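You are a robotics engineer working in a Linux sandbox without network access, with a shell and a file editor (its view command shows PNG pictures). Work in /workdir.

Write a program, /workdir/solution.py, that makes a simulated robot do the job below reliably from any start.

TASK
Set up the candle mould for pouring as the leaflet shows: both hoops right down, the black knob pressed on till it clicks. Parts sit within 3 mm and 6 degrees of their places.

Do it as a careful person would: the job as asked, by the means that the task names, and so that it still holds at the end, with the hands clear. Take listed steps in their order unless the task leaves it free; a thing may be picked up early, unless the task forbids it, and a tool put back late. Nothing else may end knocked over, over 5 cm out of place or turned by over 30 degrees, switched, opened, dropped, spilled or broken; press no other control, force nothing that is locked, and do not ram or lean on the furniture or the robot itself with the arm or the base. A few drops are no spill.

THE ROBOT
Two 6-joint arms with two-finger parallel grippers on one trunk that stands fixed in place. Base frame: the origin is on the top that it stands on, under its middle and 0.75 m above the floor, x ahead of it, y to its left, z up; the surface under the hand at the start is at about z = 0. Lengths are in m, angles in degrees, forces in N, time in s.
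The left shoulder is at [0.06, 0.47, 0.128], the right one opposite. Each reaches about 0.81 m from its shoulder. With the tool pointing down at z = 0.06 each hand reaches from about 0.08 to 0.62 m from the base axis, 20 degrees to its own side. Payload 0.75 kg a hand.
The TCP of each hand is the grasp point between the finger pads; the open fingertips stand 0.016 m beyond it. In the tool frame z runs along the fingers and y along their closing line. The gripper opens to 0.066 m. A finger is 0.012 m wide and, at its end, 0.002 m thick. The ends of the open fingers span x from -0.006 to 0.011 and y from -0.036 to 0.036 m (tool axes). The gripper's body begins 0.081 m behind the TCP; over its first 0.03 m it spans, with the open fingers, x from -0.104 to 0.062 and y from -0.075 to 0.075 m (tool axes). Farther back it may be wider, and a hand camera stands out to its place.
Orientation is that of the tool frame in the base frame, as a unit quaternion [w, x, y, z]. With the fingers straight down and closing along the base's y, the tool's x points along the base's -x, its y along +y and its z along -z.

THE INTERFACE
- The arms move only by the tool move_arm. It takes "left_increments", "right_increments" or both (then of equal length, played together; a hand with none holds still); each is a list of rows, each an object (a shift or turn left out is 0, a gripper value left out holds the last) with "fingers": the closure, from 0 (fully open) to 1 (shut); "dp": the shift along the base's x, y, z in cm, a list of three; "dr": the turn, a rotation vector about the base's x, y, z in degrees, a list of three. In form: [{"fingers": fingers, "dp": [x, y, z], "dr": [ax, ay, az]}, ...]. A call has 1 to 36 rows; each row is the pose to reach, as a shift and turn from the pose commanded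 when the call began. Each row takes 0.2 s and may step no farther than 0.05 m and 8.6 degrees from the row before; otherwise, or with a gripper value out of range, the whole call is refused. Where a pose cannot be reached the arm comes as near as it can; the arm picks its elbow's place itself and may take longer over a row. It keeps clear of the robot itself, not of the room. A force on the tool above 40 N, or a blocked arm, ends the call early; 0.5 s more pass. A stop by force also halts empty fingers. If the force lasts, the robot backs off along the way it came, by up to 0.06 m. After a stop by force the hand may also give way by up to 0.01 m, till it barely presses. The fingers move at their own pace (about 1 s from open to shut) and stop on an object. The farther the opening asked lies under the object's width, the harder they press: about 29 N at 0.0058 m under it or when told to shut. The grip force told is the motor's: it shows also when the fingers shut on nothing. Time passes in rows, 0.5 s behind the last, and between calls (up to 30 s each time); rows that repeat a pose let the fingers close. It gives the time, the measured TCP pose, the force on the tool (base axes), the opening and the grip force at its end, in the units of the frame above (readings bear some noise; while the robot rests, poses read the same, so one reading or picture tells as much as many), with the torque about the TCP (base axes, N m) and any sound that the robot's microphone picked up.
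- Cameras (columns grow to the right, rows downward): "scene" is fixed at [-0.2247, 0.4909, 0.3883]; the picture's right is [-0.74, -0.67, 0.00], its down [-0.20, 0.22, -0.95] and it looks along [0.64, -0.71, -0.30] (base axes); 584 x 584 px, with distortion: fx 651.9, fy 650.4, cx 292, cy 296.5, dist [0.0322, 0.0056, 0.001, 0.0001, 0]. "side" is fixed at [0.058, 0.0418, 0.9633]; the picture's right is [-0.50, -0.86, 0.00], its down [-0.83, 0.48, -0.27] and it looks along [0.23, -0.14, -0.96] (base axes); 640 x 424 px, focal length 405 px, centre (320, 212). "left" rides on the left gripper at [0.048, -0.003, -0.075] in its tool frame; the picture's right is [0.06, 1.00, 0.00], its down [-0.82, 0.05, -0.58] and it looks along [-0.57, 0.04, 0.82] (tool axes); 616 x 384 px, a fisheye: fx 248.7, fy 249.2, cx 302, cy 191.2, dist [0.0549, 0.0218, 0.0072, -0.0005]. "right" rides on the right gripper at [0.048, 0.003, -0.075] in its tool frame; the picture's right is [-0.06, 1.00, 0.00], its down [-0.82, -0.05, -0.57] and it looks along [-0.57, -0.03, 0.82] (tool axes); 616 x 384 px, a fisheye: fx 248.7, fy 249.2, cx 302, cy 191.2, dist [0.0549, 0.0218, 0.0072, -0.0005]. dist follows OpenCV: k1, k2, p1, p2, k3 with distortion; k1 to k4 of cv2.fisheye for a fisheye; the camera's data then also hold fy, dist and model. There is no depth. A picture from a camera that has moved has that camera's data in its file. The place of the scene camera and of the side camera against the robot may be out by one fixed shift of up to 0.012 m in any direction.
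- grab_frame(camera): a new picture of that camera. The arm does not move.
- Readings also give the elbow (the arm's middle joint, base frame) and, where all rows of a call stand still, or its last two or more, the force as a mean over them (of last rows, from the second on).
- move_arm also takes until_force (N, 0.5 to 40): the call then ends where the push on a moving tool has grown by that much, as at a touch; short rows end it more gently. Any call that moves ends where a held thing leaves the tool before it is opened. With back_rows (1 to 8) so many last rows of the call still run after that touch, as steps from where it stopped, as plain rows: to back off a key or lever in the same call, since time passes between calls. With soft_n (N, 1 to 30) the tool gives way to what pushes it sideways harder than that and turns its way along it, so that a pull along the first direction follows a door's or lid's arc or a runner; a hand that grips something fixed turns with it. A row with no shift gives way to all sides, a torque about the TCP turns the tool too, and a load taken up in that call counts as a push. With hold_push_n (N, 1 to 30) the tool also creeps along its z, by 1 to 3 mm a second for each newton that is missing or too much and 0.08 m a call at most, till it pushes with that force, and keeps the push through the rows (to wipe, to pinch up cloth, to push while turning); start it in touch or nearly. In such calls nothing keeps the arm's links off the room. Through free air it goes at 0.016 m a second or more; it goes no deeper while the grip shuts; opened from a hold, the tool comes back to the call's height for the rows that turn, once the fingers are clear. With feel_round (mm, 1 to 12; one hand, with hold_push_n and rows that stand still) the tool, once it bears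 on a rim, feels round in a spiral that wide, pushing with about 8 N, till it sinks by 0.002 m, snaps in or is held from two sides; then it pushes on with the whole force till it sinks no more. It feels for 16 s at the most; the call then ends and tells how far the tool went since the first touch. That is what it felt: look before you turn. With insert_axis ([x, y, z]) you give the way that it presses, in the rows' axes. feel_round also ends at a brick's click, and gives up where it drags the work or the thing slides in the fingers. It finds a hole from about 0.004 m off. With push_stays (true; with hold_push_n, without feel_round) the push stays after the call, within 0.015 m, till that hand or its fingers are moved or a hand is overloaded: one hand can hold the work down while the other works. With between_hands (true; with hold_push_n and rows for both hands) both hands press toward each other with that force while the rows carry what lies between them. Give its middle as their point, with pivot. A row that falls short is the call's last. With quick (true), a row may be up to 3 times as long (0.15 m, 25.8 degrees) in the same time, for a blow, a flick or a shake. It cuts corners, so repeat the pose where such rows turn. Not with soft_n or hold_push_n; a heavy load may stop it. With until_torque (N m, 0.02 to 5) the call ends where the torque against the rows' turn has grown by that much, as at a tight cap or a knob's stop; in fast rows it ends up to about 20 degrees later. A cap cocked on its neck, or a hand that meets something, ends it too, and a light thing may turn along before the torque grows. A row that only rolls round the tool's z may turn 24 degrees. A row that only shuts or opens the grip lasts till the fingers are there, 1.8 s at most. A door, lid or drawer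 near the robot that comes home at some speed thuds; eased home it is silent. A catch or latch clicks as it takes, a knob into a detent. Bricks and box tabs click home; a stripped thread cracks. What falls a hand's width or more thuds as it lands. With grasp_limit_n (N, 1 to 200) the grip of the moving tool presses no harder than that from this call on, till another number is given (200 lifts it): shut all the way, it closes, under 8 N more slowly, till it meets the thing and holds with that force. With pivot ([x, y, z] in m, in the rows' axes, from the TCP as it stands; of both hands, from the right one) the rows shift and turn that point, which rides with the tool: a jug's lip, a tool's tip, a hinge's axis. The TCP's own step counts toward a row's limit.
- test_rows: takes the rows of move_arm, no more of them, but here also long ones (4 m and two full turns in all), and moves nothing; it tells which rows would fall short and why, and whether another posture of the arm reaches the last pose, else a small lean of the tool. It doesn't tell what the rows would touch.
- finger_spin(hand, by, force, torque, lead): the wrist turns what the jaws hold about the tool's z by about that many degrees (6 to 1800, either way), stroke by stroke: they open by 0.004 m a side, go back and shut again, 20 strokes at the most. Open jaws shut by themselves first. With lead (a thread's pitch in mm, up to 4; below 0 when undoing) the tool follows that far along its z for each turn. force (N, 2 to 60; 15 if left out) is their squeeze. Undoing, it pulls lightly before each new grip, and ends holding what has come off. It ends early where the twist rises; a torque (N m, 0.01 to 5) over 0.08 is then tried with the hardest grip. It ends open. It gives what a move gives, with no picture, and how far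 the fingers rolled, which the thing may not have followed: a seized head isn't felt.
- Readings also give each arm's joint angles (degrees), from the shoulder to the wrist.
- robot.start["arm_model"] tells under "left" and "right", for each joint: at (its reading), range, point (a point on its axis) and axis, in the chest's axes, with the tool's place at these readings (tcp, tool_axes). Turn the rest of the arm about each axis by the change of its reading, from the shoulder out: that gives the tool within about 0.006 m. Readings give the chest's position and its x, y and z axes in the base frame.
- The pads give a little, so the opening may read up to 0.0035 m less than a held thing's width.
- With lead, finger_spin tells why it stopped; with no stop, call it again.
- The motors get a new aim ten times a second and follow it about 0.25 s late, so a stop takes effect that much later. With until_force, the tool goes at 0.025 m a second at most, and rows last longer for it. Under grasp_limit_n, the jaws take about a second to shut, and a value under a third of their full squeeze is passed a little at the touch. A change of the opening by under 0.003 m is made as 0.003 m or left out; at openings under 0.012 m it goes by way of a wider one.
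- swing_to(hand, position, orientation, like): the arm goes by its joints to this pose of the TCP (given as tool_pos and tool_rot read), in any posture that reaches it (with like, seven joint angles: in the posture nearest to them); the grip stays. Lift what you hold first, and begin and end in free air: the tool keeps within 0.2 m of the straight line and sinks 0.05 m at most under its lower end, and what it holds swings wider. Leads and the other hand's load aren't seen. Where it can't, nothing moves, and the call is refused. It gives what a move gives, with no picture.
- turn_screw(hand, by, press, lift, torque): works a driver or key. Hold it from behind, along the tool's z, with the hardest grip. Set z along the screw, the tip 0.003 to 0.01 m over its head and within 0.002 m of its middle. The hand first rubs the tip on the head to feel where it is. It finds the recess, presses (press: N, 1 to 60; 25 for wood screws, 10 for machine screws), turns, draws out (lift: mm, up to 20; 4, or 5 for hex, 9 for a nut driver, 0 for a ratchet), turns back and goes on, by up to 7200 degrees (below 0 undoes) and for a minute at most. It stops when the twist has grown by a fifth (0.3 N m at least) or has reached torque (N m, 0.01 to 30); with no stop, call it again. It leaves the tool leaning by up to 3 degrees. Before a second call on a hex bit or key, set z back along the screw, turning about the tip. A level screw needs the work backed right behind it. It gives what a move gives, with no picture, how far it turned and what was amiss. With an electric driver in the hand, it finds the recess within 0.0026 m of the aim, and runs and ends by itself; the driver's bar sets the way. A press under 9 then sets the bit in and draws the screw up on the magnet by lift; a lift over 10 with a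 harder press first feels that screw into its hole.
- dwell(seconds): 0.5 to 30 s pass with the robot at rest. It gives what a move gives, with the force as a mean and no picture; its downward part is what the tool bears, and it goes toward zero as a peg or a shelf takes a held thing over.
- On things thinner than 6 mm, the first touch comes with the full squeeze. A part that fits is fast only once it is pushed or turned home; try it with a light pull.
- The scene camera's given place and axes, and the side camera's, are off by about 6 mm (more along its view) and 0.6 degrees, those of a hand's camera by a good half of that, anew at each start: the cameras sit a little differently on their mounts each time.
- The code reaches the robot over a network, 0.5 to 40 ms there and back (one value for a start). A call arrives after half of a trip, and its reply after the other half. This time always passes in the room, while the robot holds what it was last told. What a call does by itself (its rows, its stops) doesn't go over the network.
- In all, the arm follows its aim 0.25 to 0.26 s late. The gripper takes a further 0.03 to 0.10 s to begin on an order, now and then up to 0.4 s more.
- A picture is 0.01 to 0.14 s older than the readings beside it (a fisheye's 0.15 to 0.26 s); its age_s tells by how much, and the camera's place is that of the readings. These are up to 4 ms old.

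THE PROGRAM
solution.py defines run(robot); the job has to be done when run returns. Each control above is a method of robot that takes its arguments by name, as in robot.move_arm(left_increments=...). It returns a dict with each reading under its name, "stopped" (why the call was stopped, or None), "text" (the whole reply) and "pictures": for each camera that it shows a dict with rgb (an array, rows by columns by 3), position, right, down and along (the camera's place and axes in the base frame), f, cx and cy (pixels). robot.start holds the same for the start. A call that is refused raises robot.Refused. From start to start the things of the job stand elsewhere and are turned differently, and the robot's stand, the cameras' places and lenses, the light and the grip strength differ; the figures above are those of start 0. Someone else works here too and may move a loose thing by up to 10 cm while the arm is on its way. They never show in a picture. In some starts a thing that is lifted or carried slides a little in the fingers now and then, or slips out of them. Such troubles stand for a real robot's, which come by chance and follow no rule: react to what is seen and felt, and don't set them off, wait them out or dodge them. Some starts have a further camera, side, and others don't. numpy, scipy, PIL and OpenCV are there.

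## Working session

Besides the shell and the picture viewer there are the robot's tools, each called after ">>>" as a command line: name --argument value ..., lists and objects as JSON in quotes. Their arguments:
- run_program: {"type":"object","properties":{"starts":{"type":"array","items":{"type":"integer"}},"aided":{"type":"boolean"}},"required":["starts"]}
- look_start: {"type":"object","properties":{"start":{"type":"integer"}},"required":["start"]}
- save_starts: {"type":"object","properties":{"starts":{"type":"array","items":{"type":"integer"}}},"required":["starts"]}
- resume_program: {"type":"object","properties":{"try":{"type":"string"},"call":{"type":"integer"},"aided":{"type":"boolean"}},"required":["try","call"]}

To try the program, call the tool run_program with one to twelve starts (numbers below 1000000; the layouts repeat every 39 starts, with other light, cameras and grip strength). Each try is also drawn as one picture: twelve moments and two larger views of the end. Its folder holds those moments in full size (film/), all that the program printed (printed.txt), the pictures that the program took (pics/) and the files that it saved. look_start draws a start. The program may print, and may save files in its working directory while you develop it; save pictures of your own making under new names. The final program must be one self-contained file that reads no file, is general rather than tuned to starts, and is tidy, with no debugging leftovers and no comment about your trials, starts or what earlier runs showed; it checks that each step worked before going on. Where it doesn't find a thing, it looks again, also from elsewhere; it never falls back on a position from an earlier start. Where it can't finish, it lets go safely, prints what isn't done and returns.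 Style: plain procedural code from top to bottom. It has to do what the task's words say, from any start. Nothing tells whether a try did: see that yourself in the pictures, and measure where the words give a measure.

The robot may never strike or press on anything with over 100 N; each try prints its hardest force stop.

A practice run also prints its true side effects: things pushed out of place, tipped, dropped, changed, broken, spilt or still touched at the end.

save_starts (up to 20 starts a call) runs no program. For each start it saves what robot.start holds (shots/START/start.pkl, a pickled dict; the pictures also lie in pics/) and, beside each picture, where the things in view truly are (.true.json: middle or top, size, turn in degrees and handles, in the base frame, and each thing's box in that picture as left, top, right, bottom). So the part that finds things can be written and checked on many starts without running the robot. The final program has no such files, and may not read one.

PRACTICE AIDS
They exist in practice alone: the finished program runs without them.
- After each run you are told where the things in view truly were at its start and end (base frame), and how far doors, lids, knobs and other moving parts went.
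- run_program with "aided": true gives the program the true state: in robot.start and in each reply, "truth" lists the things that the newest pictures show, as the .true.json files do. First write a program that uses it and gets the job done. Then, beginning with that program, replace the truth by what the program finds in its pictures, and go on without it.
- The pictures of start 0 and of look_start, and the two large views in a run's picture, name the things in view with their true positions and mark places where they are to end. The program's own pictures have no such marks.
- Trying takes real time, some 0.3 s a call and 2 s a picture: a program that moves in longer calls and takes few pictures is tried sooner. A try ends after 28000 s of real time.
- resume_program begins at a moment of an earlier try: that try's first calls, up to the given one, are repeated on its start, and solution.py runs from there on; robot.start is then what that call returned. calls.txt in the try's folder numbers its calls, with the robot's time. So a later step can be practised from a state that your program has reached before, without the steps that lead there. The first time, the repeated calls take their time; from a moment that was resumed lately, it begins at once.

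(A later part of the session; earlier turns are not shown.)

View /workdir/pics/m_odd.png

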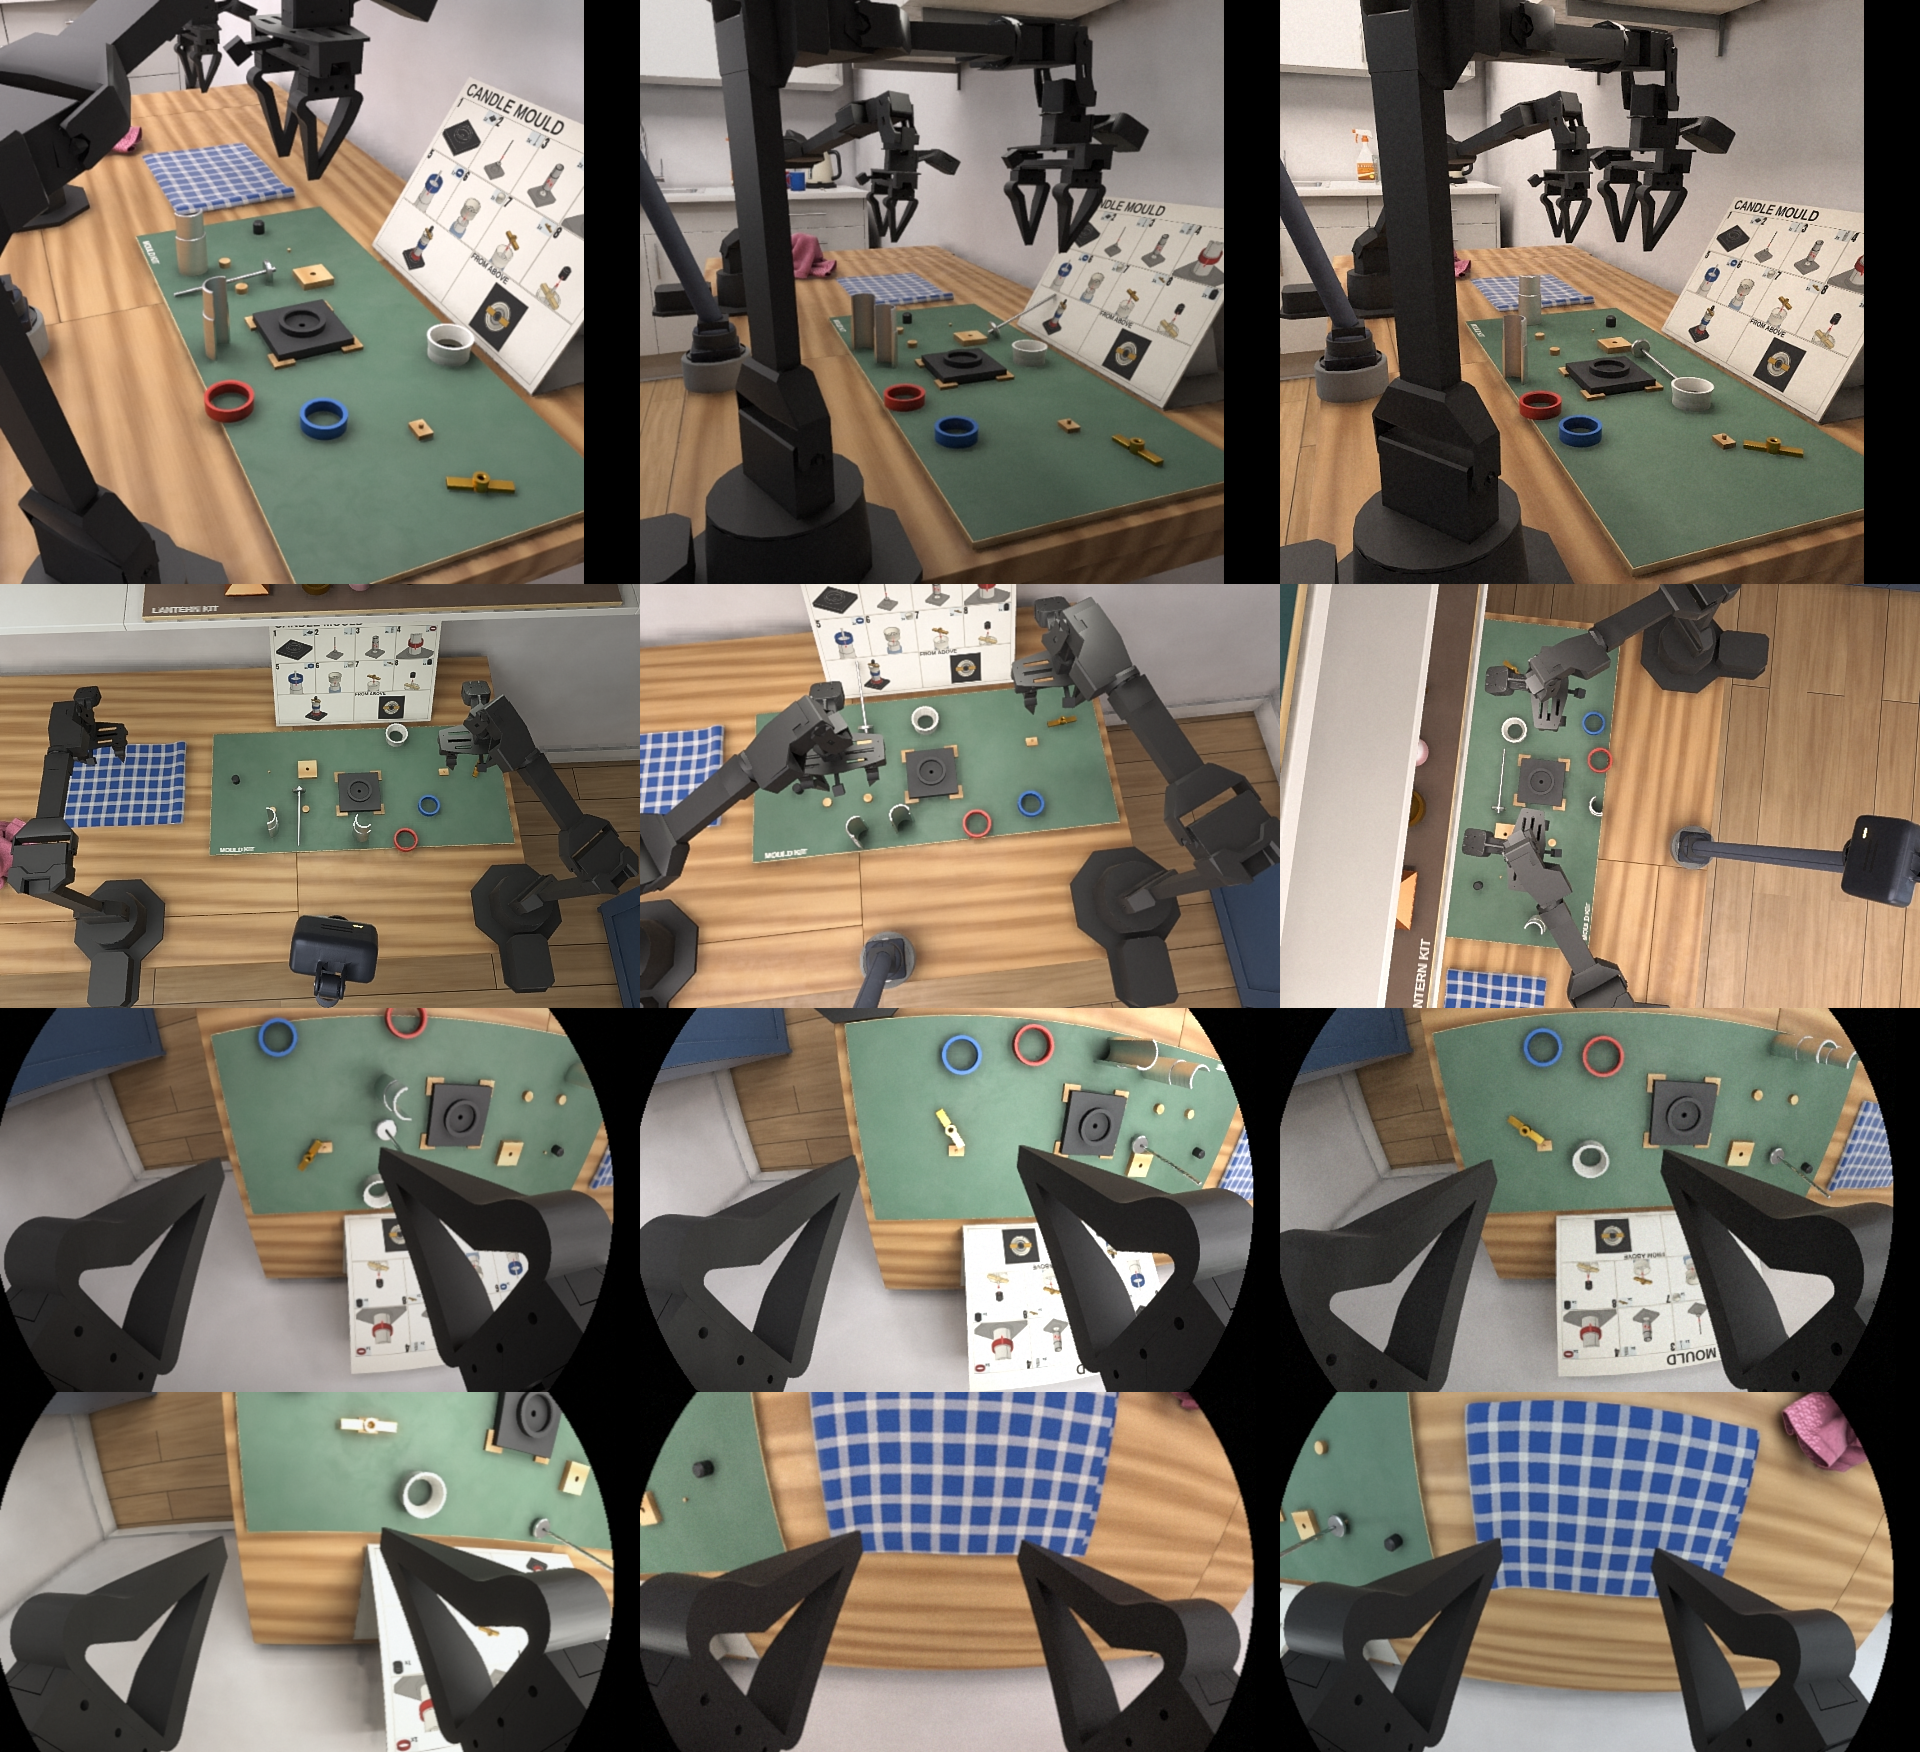

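View /workdir/runs/003_start36/pics/000_scene.png

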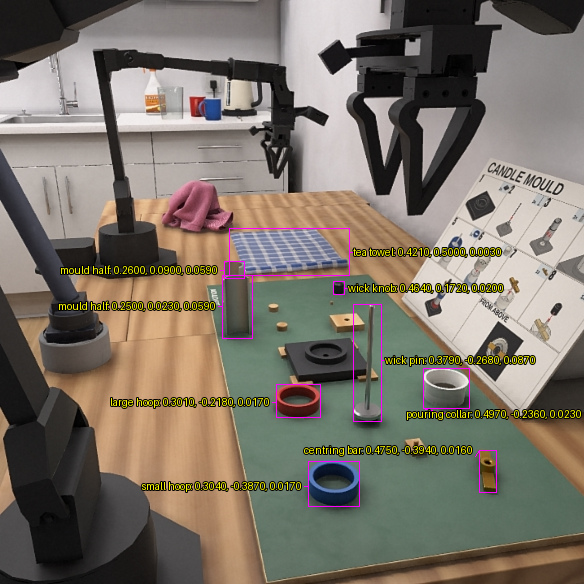

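```bash
mkdir -p /workdir/dev && cd /workdir && cat > dev/lib0.py <<'E'
import numpy as np, pickle, time, os
from scipy.spatial.transform import Rotation as Rot
LOG=[]
ST={}
def note(r,tag=''):
    ST['r']=r
    LOG.append((tag,r))
    return r
def pose(h,r=None):
    r=r or ST['r']
    q=r[h+'_tool_rot']
    return np.array(r[h+'_tool_pos'],float),Rot.from_quat([q[1],q[2],q[3],q[0]]).as_matrix()
def frame(yaw,tilt=0.0,roll=0.0):
    R0=np.diag([-1.,1.,-1.])
    return Rot.from_euler('z',yaw,degrees=True).as_matrix()@Rot.from_euler('y',-tilt,degrees=True).as_matrix()@R0@Rot.from_euler('z',roll,degrees=True).as_matrix()
def go(robot,h,p,R,fingers=None,step=0.03,tag='go',hold=1,**kw):
    p0,R0=pose(h)
    dp=np.array(p)-p0
    dr=Rot.from_matrix(R@R0.T).as_rotvec(degrees=True)
    n=int(max(1,np.ceil(np.linalg.norm(dp)/step),np.ceil(np.linalg.norm(dr)/7)))
    rows=[]
    for i in list(range(1,n+1))+[n]*hold:
        row={'dp':(dp*100*i/n).tolist(),'dr':(dr*i/n).tolist()}
        if fingers is not None: row['fingers']=fingers
        rows.append(row)
    r=note(robot.move_arm(**{h+'_increments':rows},**kw),tag)
    p1,R1=pose(h)
    print(tag,h,'t',r['t'],'err mm',np.round((p1-p)*1000,1),'deg',np.round(Rot.from_matrix(R1@R.T).as_rotvec(degrees=True),2),'F',r[h+'_contact_force'],r['stopped'],list(r.get('pictures',{})))
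    return r
def snap(robot,cam,tag='snap'):
    r=robot.grab_frame(camera=cam)
    LOG.append((tag,r))
    return r
def dump():
    pickle.dump(LOG,open('log.pkl','wb'))
E
cat dev/lib0.py > solution.py; cat >> solution.py <<'E'
def run(robot):
    note(robot.start,'start')
    print(os.getcwd(),os.listdir('.'),os.cpu_count(),[m for m in dir(robot) if not m.startswith('_')])
    r=go(robot,'left',[0.3,0.3,0.25],frame(0))
    print(r['text'])
    print({k:v for k,v in r.items() if k not in('text','pictures')})
    r=snap(robot,'left'); print({k:v for k,v in r.items() if k not in('pictures',)})
    go(robot,'right',[0.40,-0.2,0.30],frame(0,30))
    go(robot,'right',[0.40,-0.2,0.30],frame(0,30))
    snap(robot,'right')
    for y in (-0.26,-0.16,-0.06,0.04):
        for x,z in((0.59,0.24),):
            go(robot,'right',[x,y,z],frame(0,40))
            snap(robot,'right')
    go(robot,'right',[0.55,0.0,0.24],frame(0,40))
    go(robot,'right',[0.55,-0.22,0.24],frame(0,40))
    go(robot,'right',[0.57,-0.22,0.12],frame(0,40))
    snap(robot,'right')
    go(robot,'right',[0.50,-0.25,0.09],frame(0,0))
    snap(robot,'right')
    go(robot,'right',[0.45,-0.34,0.06],frame(0,0))
    snap(robot,'right')
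    go(robot,'right',[0.32,-0.23,0.06],frame(0,0))
    snap(robot,'right')
    go(robot,'right',[0.222,-0.214,0.06],frame(0,0))
    snap(robot,'right')
    go(robot,'right',[0.30,-0.2,0.14],frame(0,0))
    go(robot,'right',[0.365,-0.115,0.08],frame(0,0))
    snap(robot,'right')
    dump()
E
```

```text
(no output)
```

>>> run_program --starts '[0]' --aided true

```text
start 0: the program ran to its end; ended at 26 s after 28 calls; force stops 0; side effects: none; picture: runs/004_start0/film.png
truly, at the start (base frame, m): wick pin middle [0.486, -0.127, 0.087], turned 5.0 degrees; mould half middle [0.293, 0.003, 0.059], turned -43.0 degrees; mould half middle [0.254, 0.129, 0.059], turned -46.0 degrees; large hoop middle [0.222, -0.214, 0.017], turned 58.0 degrees; small hoop middle [0.319, -0.229, 0.017], turned 71.0 degrees; pouring collar middle [0.499, -0.246, 0.023], turned 115.0 degrees; centring bar middle [0.448, -0.342, 0.016], turned -111.0 degrees; wick knob middle [0.396, 0.182, 0.02], turned 13.0 degrees; mould base middle [0.365, -0.115, 0.022], turned -90.0 degrees; mould kit board middle [0.385, -0.115, 0.011], turned -90.0 degrees; mould leaflet middle [0.669, -0.105, 0.133], turned -91.0 degrees
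truly, at the end (base frame, m): wick pin middle [0.486, -0.127, 0.087], turned 5.0 degrees; mould half middle [0.293, 0.003, 0.059], turned -43.0 degrees; mould half middle [0.254, 0.129, 0.059], turned -46.0 degrees; large hoop middle [0.222, -0.214, 0.017], turned 58.0 degrees; small hoop middle [0.319, -0.229, 0.017], turned 71.0 degrees; pouring collar middle [0.407, -0.275, 0.023], turned 122.0 degrees; centring bar middle [0.448, -0.342, 0.016], turned -111.0 degrees; wick knob middle [0.396, 0.182, 0.02], turned 13.0 degrees; mould base middle [0.365, -0.115, 0.022], turned -90.0 degrees; mould kit board middle [0.385, -0.115, 0.011], turned -90.0 degrees; mould leaflet middle [0.669, -0.105, 0.133], turned -91.0 degrees; tea towel middle [0.422, 0.5, 0.003], its own corners [[0.536, 0.667, 0.001], [0.531, 0.665, 0.003], [0.532, 0.658, 0.004], [0.532, 0.654, 0.006]], 26% lying open
size': [0.053, 0.053, 0.016], 'yaw': 71.0, 'tilt': 0, 'foot_top_z': [0.009, 0.025]}, {'name': 'pouring collar', 'centre': [0.499, -0.246, 0.023], 'size': [0.058, 0.058, 0.028], 'yaw': 115.0, 'tilt': 0, 'foot_top_z': [0.009, 0.037]}, {'name': 'centring bar', 'centre': [0.448, -0.342, 0.016], 'size': [0.066, 0.016, 0.014], 'yaw': -111.0, 'tilt': 0, 'foot_top_z': [0.009, 0.023]}, {'name': 'wick knob', 'centre': [0.396, 0.182, 0.02], 'size': [0.02, 0.02, 0.021], 'yaw': 13.0, 'tilt': 0, 'foot_top_z': [0.009, 0.03]}, {'name': 'tea towel', 'centre': [0.422, 0.5, 0.003], 'corners': [[0.305, 0.662, 0.001], [0.304, 0.334, 0.001], [0.532, 0.336, 0.002], [0.536, 0.667, 0.001]], 'top_z': 0.016, 'own_corners': [[0.536, 0.667, 0.001], [0.531, 0.665, 0.003], [0.532, 0.658, 0.004], [0.532, 0.654, 0.006]], 'lies_open': 0.26}, {'name': 'mould base', 'centre': [0.365, -0.115, 0.022], 'size': [0.104, 0.104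, 0.026], 'yaw': -90.0, 'tilt': 0, 'foot_top_z': [0.009, 0.035]}, {'name': 'mould kit board', 'centre': [0.385, -0.115, 0.011], 'size': [0.76, 0.34, 0.022], 'yaw': -90.0, 'tilt': 0, 'foot_top_z': [0.0, 0.022]}]}
go right t 5.1 err mm [-2.7 -0.5 -3.1] deg [-1.12  0.2   0.18] F [-5.1, -6.4, -5.0] None []
go right t 6.0 err mm [-0.5  1.6  0.1] deg [-0.25 -0.16  0.05] F [-5.4, -6.3, -4.8] None []
go right t 8.3 err mm [ 1.3 -2.8 -3.6] deg [ 0.8   0.27 -0.2 ] F [-6.3, -3.2, -2.2] None []
go right t 9.9 err mm [ 0.2  0.4 -1. ] deg [-0.04  0.12  0.11] F [-11.3, -9.5, -4.7] None []
go right t 11.0 err mm [  2.6 -44.2  -1.6] deg [-0.04  0.01  0.11] F [-4.1, -4.1, -0.6] None []
go right t 11.7 err mm [   2.7 -144.2   -1.2] deg [-0.04  0.01  0.11] F [-3.0, -1.3, 0.2] None []
go right t 12.4 err mm [  40.6 -101.2   -0.9] deg [-0.23 -0.24  0.28] F [-2.5, -1.8, 1.1] None []
go right t 14.3 err mm [ 1.3  3.3 -5.8] deg [-0.03  0.63 -0.25] F [9.0, 6.4, 2.5] None []
go right t 15.8 err mm [-5.1 -1.2 10.6] deg [ 0.65 -1.11  0.24] F [1.5, 1.0, 3.9] None []
go right t 17.7 err mm [-2.4 -2.1 -3.1] deg [-0.34  0.23 -0.34] F [-7.9, -3.2, -1.2] None []
go right t 19.2 err mm [ 1.4  1.3 -1.5] deg [-0.34  0.57  0.  ] F [7.8, 3.2, -0.5] None []
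go right t 21.2 err mm [ 2.2 -3.   3.6] deg [ 0.   -0.46  0.23] F [5.6, 4.3, -0.9] None []
go right t 22.7 err mm [ 3.2 -0.1  1.7] deg [-0.11 -0.34 -0.23] F [4.5, 6.1, -0.6] None []
go right t 24.2 err mm [-5.2  0.3 -1.1] deg [ 0.   -0.23  0.23] F [-5.4, -5.1, -2.3] None []
go right t 26.0 err mm [ 0.5 -2.  -0.8] deg [0.   0.11 0.  ] F [-6.6, -8.7, -0.4] None []
```

```bash
cd /workdir/runs/004_start0; ls . pics film; cut -c1-420 printed.txt | head -30; cat calls.txt | cut -c1-200 | head -20
```

```text
.:
calls.txt
film
film.png
log.pkl
pics
printed.txt
solution.py

film:
00_0s.png
01_0s.png
02_5s.png
03_5s.png
04_11s.png
05_11s.png
06_18s.png
07_18s.png
08_23s.png
09_23s.png
10_26s.png
11_26s.png

pics:
000_left.json
000_left.png
000_right.json
000_right.png
000_scene.json
000_scene.png
000_side.json
000_side.png
002_left.json
002_left.png
006_right.json
006_right.png
008_right.json
008_right.png
010_right.json
010_right.png
013_right.json
013_right.png
015_right.json
015_right.png
019_right.json
019_right.png
022_right.json
022_right.png
024_right.json
024_right.png
026_right.json
026_right.png
028_right.json
028_right.png
032_right.json
032_right.png
/workdir/runs/004_start0 ['.link', 'solution.py', 'printed.txt', 'pics'] 2 ['Refused', 'start']
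go left t 2.8 err mm [ 1.5 -2.   6.7] deg [-0.34  0.11  0.  ] F [5.7, -4.3, 2.9] None []
t: 2.8
left_tool_pos: [0.3015, 0.298, 0.2567]
left_tool_rot: [-0.001, 0.0, 1.0, -0.003]
left_contact_force: [5.7, -4.3, 2.9]
left_wrist_torque: [0.01, -0.05, 0.07]
left_opening: 0.0661
left_gripper_force: 0.1
left_joint angles: [35.2, -11.8, 0.0, 97.5, 0.4, 94.1, 35.2]
left_elbow: [0.0571, 0.472, 0.4341]
right_tool_pos: [0.3881, -0.4293, 0.2461]
right_tool_rot: [-0.009, -0.001, 1.0, 0.0]
right_contact_force: [0.9, 1.4, 0.0]
right_wrist_torque: [-0.05, 0.01, -0.04]
right_opening: 0.0661
right_gripper_force: 0.0
right_joint angles: [7.0, -4.8, 0.0, 92.1, 0.2, 93.7, 6.9]
right_elbow: [0.0941, -0.4659, 0.4321]
left joints allow a turn about the tool's z of: [210.0, -140.0]
chest position: [-0.0001, 0.0, 0.128]
chest axes: [[1.0, 0.0, 0.0], [0.0, 1.0, 0.0], [0.0, 0.0, 1.0]]
{'stopped': None, 't': 2.8, 'left_tool_pos': [0.3015, 0.298, 0.2567], 'left_tool_rot': [-0.001, 0.0, 1.0, -0.003], 'left_contact_force': [5.7, -4.3, 2.9], 'left_wrist_torque': [0.01, -0.05, 0.07], 'left_opening': 0.0661, 'left_gripper_force': 0.1, 'left_joint angles': [35.2, -11.8, 0.0, 97.5, 0.4, 94.1, 35.2], 'left_elbow': [0.0571, 0.472, 0.4341], 'right_tool_pos': [0.3881, -0.4293, 0.2461], 'right_tool_rot': [-0.00
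{'stopped': None, 'text': 'taken', 'taken': '', 'truth': [{'name': 'wick pin', 'centre': [0.486, -0.127, 0.087], 'size': [0.035, 0.035, 0.156], 'yaw': 5.0, 'tilt': 0, 'foot_top_z': [0.009, 0.165]}, {'name': 'mould half', 'centre': [0.293, 0.003, 0.059], 'size': [0.023, 0.046, 0.1], 'yaw': -43.0, 'tilt': 0, 'foot_top_z': [0.009, 0.109]}, {'name': 'mould half', 'centre': [0.254, 0.129, 0.059], 'size': [0.023, 0.046, 0.
go right t 5.1 err mm [-2.7 -0.5 -3.1] deg [-1.12  0.2   0.18] F [-5.1, -6.4, -5.0] None []
go right t 6.0 err mm [-0.5  1.6  0.1] deg [-0.25 -0.16  0.05] F [-5.4, -6.3, -4.8] None []
go right t 8.3 err mm [ 1.3 -2.8 -3.6] deg [ 0.8   0.27 -0.2 ] F [-6.3, -3.2, -2.2] None []
go right t 9.9 err mm [ 0.2  0.4 -1. ] deg [-0.04  0.12  0.11] F [-11.3, -9.5, -4.7] None []
go right t 11.0 err mm [  2.6 -44.2  -1.6] deg [-0.04  0.01  0.11] F [-4.1, -4.1, -0.6] None []
go right t 11.7 err mm [   2.7 -144.2   -1.2] deg [-0.04  0.01  0.11] F [-3.0, -1.3, 0.2] None []
1 2.8 s move_arm
2 2.8 s grab_frame
3 5.1 s move_arm
4 6.0 s move_arm
5 6.0 s grab_frame
6 8.3 s move_arm
7 8.3 s grab_frame
8 9.9 s move_arm
9 9.9 s grab_frame
10 11.0 s move_arm
11 11.0 s grab_frame
12 11.7 s move_arm
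13 11.7 s grab_frame
14 12.4 s move_arm
15 14.3 s move_arm
16 15.8 s move_arm
17 15.8 s grab_frame
18 17.7 s move_arm
19 17.7 s grab_frame
20 19.2 s move_arm
```

```bash
cd /workdir; cat > dev/mont.py <<'E'
import sys
from PIL import Image, ImageDraw
def mont(files,out,cols=3,scale=1.0,crop=None):
    ims=[]
    for f in files:
        im=Image.open(f).convert('RGB')
        if crop: im=im.crop(crop)
        if scale!=1: im=im.resize((int(im.width*scale),int(im.height*scale)),Image.LANCZOS)
        ImageDraw.Draw(im).text((3,3),f.split('/')[-1],fill=(255,255,0))
        ims.append(im)
    w=max(i.width for i in ims);h=max(i.height for i in ims)
    W=Image.new('RGB',(w*min(cols,len(ims)),h*((len(ims)+cols-1)//cols)))
    for k,im in enumerate(ims): W.paste(im,((k%cols)*w,(k//cols)*h))
    W.save(out)
if __name__=='__main__':
    a=sys.argv[1:]
    crop=None
    if a[0].startswith('crop='): crop=tuple(map(int,a[0][5:].split(','))); a=a[1:]
    mont(a[2:],'/workdir/pics/m.png',int(a[0]),float(a[1]),crop)
E
python3 dev/mont.py 3 1 runs/004_start0/pics/0{06,08,10,13,15,19,22,24,26,28,32}_right.png 2>&1 | tail -1; ls runs/004_start0/pics | grep png | tail -12
```

```text
002_left.png
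006_right.png
008_right.png
010_right.png
013_right.png
015_right.png
019_right.png
022_right.png
024_right.png
026_right.png
028_right.png
032_right.png
```

View /workdir/pics/m.png

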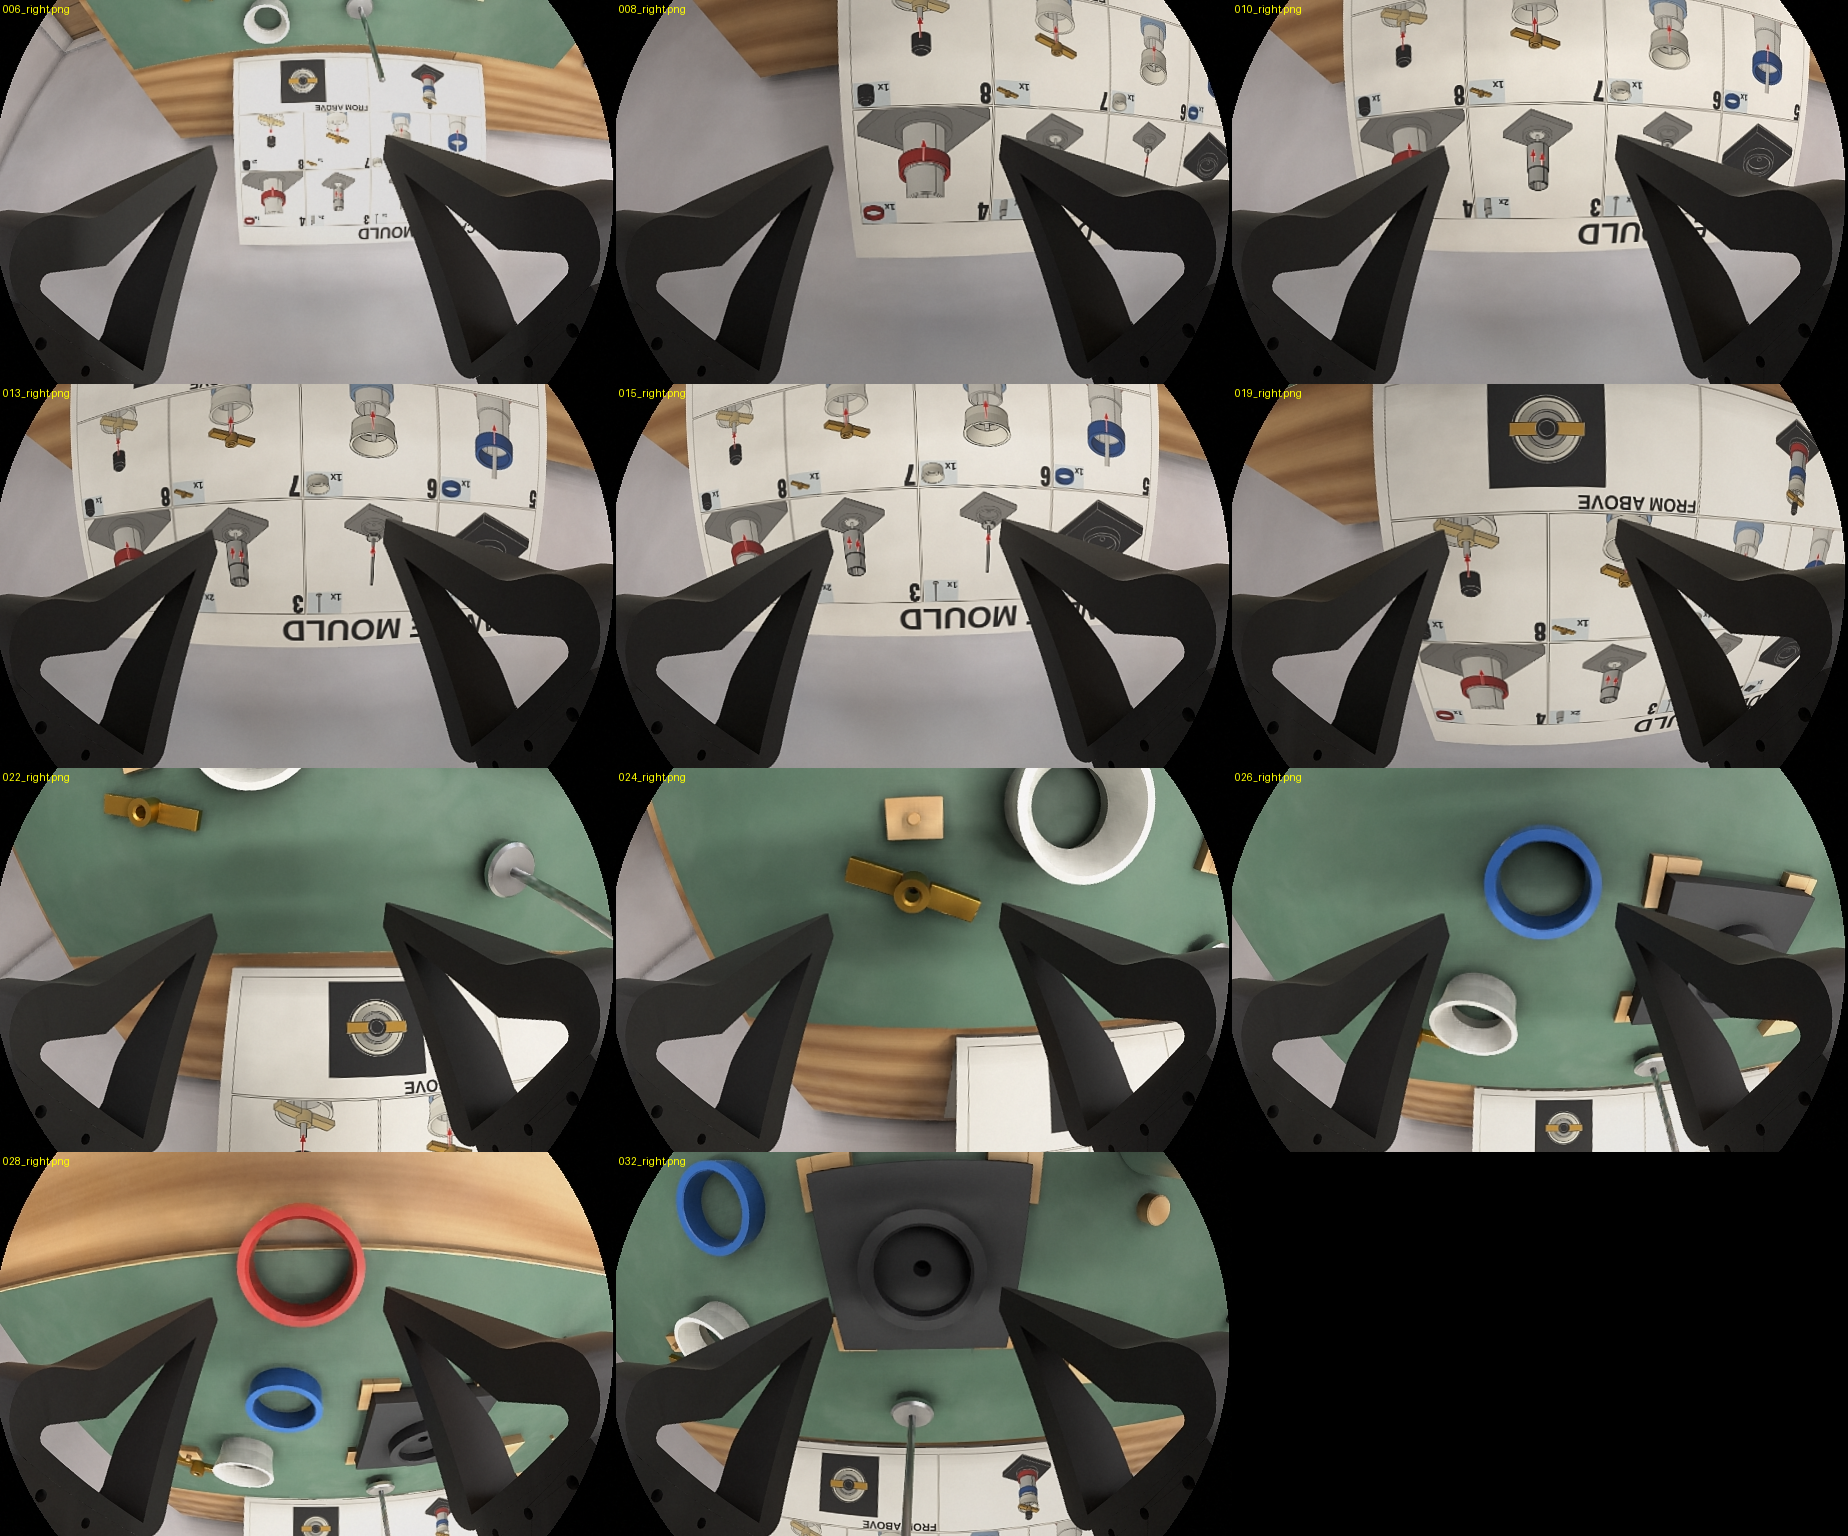

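```bash
cd /workdir; python3 - <<'E'
from PIL import Image
d='runs/004_start0/pics/'
cs=[('010',(240,95,360,215)),('008',(240,100,380,230)),('015',(310,0,430,110)),('013',(310,100,430,220)),('019',(240,0,380,120)),('010',(240,0,360,90)),('019',(180,120,300,230)),('019',(520,20,616,150))]
W=Image.new('RGB',(4*480,2*480))
for k,(n,c) in enumerate(cs):
    im=Image.open(d+n+'_right.png').crop(c).rotate(180)
    s=480/max(im.size); im=im.resize((int(im.width*s),int(im.height*s)),Image.LANCZOS)
    W.paste(im,((k%4)*480,(k//4)*480))
W.save('pics/m.png')
E
```

```text
(no output)
```

View /workdir/pics/m.png

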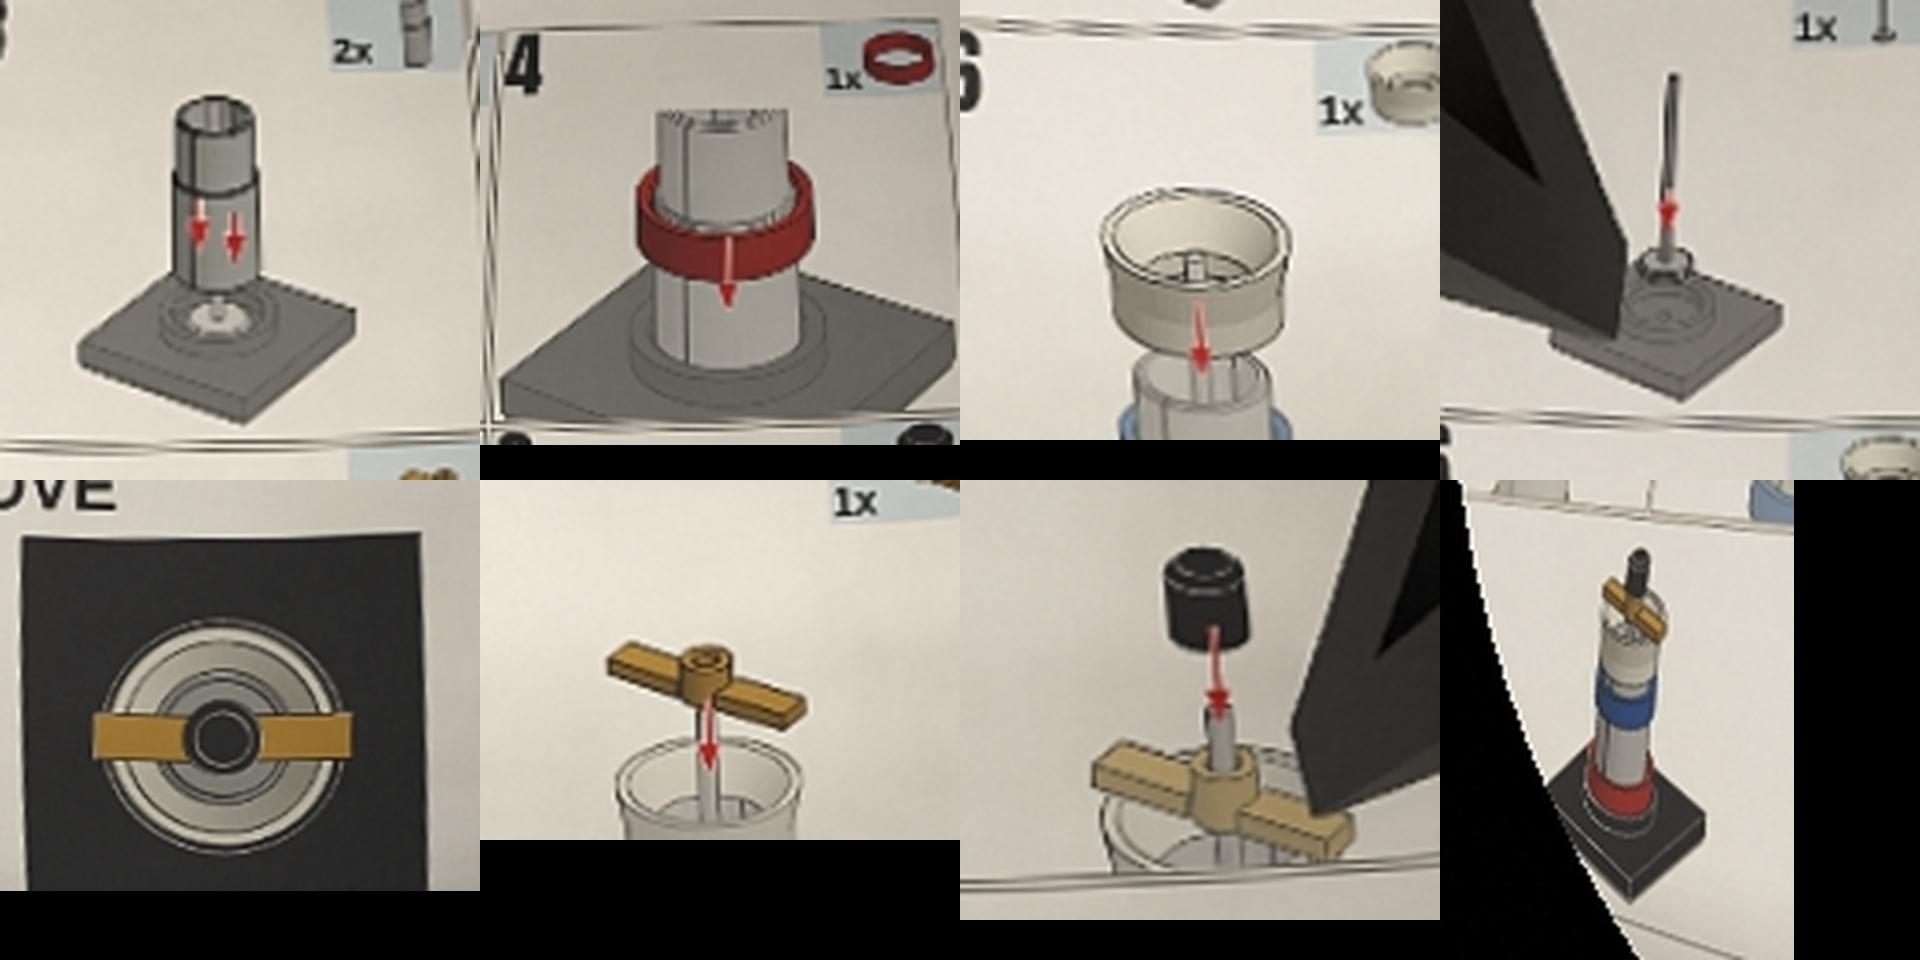

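```bash
cd /workdir && cat > dev/lib1.py <<'E'
import numpy as np, pickle, time, os
from scipy.spatial.transform import Rotation as Rot
LOG=[]
ST={}
CMD={}
def note(r,tag=''):
    ST['r']=r
    rr={k:v for k,v in r.items() if k not in ('truth',)}
    rr['cmd']={h:(p.copy(),R.copy()) for h,(p,R) in CMD.items()}
    LOG.append((tag,rr))
    return r
def pose(h,r=None):
    r=r or ST['r']
    q=r[h+'_tool_rot']
    return np.array(r[h+'_tool_pos'],float),Rot.from_quat([q[1],q[2],q[3],q[0]]).as_matrix()
def frame(yaw,tilt=0.0,roll=0.0):
    R0=np.diag([-1.,1.,-1.])
    return Rot.from_euler('z',yaw,degrees=True).as_matrix()@Rot.from_euler('y',-tilt,degrees=True).as_matrix()@R0@Rot.from_euler('z',roll,degrees=True).as_matrix()
def begin(robot):
    for h in ('left','right'): CMD[h]=pose(h,robot.start)
    note(robot.start,'start')
def go(robot,h,p,R,fingers=None,step=0.03,tag='go',hold=1,**kw):
    p0,R0=CMD[h]
    dp=np.array(p)-p0
    dr=Rot.from_matrix(R@R0.T).as_rotvec(degrees=True)
    n=int(max(1,np.ceil(np.linalg.norm(dp)/step),np.ceil(np.linalg.norm(dr)/7)))
    rows=[]
    for i in list(range(1,n+1))+[n]*hold:
        row={'dp':(dp*100*i/n).tolist(),'dr':(dr*i/n).tolist()}
        if fingers is not None: row['fingers']=fingers
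        rows.append(row)
    CMD[h]=(np.array(p,float),R)
    r=note(robot.move_arm(**{h+'_increments':rows},**kw),tag)
    ex=[l for l in r['text'].split('\n') if not l.startswith(('t:','left_','right_','chest','left joints','right joints'))]
    if r['stopped'] or ex: print(tag,h,p,r['stopped'],ex)
    return r
def snap(robot,cam,tag='snap'):
    r=robot.grab_frame(camera=cam)
    LOG.append((tag,{'pictures':r['pictures'],'state':LOG[-1][1].get('state',LOG[-1][1])}))
    return r
def dump():
    pickle.dump(LOG,open('log.pkl','wb'))
E
cat dev/lib1.py > solution.py; cat >> solution.py <<'E'
def run(robot):
    begin(robot)
    t0=time.time()
    go(robot,'left',[0.3,0.25,0.25],frame(-30))
    snap(robot,'left')
    P=np.array([0.365,-0.115,0.22]); R=frame(45)
    go(robot,'right',P,R)
    snap(robot,'right')
    for ax in range(3):
        e=np.eye(3)[ax]
        for s in list(range(1,9))+list(range(7,-9,-1))+list(range(-7,1)):
            go(robot,'right',P+e*s*0.001,R,tag=f'hy{ax}',hold=0)
            if s in(8,-8,0): snap(robot,'right',f'hy{ax}')
    note(robot.dwell(seconds=5),'dwell')
    print(time.time()-t0)
    rng=np.random.default_rng(0)
    for k in range(16):
        p=np.array([rng.uniform(.25,.42),rng.uniform(-.35,-.08),rng.uniform(.2,.28)])
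        go(robot,'right',p,frame(rng.uniform(-40,110),rng.uniform(-25,5)),hold=2,tag='cal')
        snap(robot,'right','cal')
    go(robot,'right',[0.3,-0.4,0.25],frame(0))
    for k in range(16):
        p=np.array([rng.uniform(.25,.42),rng.uniform(.05,.2),rng.uniform(.18,.24)])
        go(robot,'left',p,frame(rng.uniform(-110,10),rng.uniform(-15,10)),hold=2,tag='cal')
        snap(robot,'left','cal')
    print(time.time()-t0)
    dump()
E
```

```text
(no output)
```

>>> run_program --starts '[0,4]'

```text
start 0: the program ran to its end; ended at 166 s after 178 calls; force stops 0; side effects: none; picture: runs/005_start0/film.png
truly, at the start (base frame, m): wick pin middle [0.486, -0.127, 0.087], turned 5.0 degrees; mould half middle [0.293, 0.003, 0.059], turned -43.0 degrees; mould half middle [0.254, 0.129, 0.059], turned -46.0 degrees; large hoop middle [0.222, -0.214, 0.017], turned 58.0 degrees; small hoop middle [0.319, -0.229, 0.017], turned 71.0 degrees; pouring collar middle [0.499, -0.246, 0.023], turned 115.0 degrees; centring bar middle [0.448, -0.342, 0.016], turned -111.0 degrees; wick knob middle [0.396, 0.182, 0.02], turned 13.0 degrees; mould base middle [0.365, -0.115, 0.022], turned -90.0 degrees; mould kit board middle [0.385, -0.115, 0.011], turned -90.0 degrees; mould leaflet middle [0.669, -0.105, 0.133], turned -91.0 degrees
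truly, at the end (base frame, m): wick pin middle [0.486, -0.127, 0.087], turned 5.0 degrees; mould half middle [0.293, 0.003, 0.059], turned -43.0 degrees; mould half middle [0.254, 0.129, 0.059], turned -46.0 degrees; large hoop middle [0.222, -0.214, 0.017], turned 58.0 degrees; small hoop middle [0.319, -0.229, 0.017], turned 71.0 degrees; pouring collar middle [0.499, -0.246, 0.023], turned 115.0 degrees; centring bar middle [0.448, -0.342, 0.016], turned -111.0 degrees; wick knob middle [0.396, 0.182, 0.02], turned 13.0 degrees; mould base middle [0.365, -0.115, 0.022], turned -90.0 degrees; mould kit board middle [0.385, -0.115, 0.011], turned -90.0 degrees; tea towel middle [0.422, 0.5, 0.003], its own corners [[0.536, 0.667, 0.001], [0.531, 0.665, 0.003], [0.532, 0.658, 0.004], [0.532, 0.654, 0.006]], 26% lying open; mould leaflet middle [0.669, -0.105, 0.133], turned -91.0 degrees
101.68217086791992
227.71717596054077

start 4: the program ran to its end; ended at 168 s after 178 calls; force stops 0; side effects: none; picture: runs/005_start4/film.png
truly, at the start (base frame, m): wick pin middle [0.419, -0.256, 0.087], turned 161.0 degrees; mould half middle [0.246, 0.01, 0.059], turned 124.0 degrees; mould half middle [0.246, 0.159, 0.059], turned -64.0 degrees; large hoop middle [0.277, -0.217, 0.017], turned 93.0 degrees; small hoop middle [0.353, -0.376, 0.017], turned 144.0 degrees; pouring collar middle [0.503, -0.304, 0.023], turned 73.0 degrees; centring bar middle [0.459, -0.421, 0.016], turned -122.0 degrees; wick knob middle [0.396, 0.186, 0.02], turned 12.0 degrees; tea towel middle [0.422, 0.5, 0.003], its own corners [[0.536, 0.667, 0.001], [0.531, 0.665, 0.003], [0.532, 0.658, 0.004], [0.532, 0.654, 0.006]], 26% lying open; mould base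 middle [0.365, -0.115, 0.022], turned -90.0 degrees; mould kit board middle [0.385, -0.115, 0.011], turned -90.0 degrees
truly, at the end (base frame, m): wick pin middle [0.419, -0.256, 0.087], turned 161.0 degrees; mould half middle [0.246, 0.01, 0.059], turned 124.0 degrees; mould half middle [0.246, 0.159, 0.059], turned -64.0 degrees; large hoop middle [0.277, -0.217, 0.017], turned 93.0 degrees; small hoop middle [0.353, -0.376, 0.017], turned 144.0 degrees; pouring collar middle [0.503, -0.304, 0.023], turned 73.0 degrees; centring bar middle [0.459, -0.421, 0.016], turned -122.0 degrees; wick knob middle [0.396, 0.186, 0.02], turned 12.0 degrees; mould base middle [0.365, -0.115, 0.022], turned -90.0 degrees; mould kit board middle [0.385, -0.115, 0.011], turned -90.0 degrees; tea towel middle [0.422, 0.5, 0.003], its own corners [[0.536, 0.667, 0.001], [0.531, 0.665, 0.003], [0.532, 0.658, 0.004], [0.532, 0.654, 0.006]], 26% lying open; mould leaflet middle [0.67, -0.115, 0.133], turned -90.0 degrees
101.17309594154358
226.75095748901367
```

```bash
ls /workdir/runs
```

```text
003_start36
004_start0
005_start0
005_start4
```

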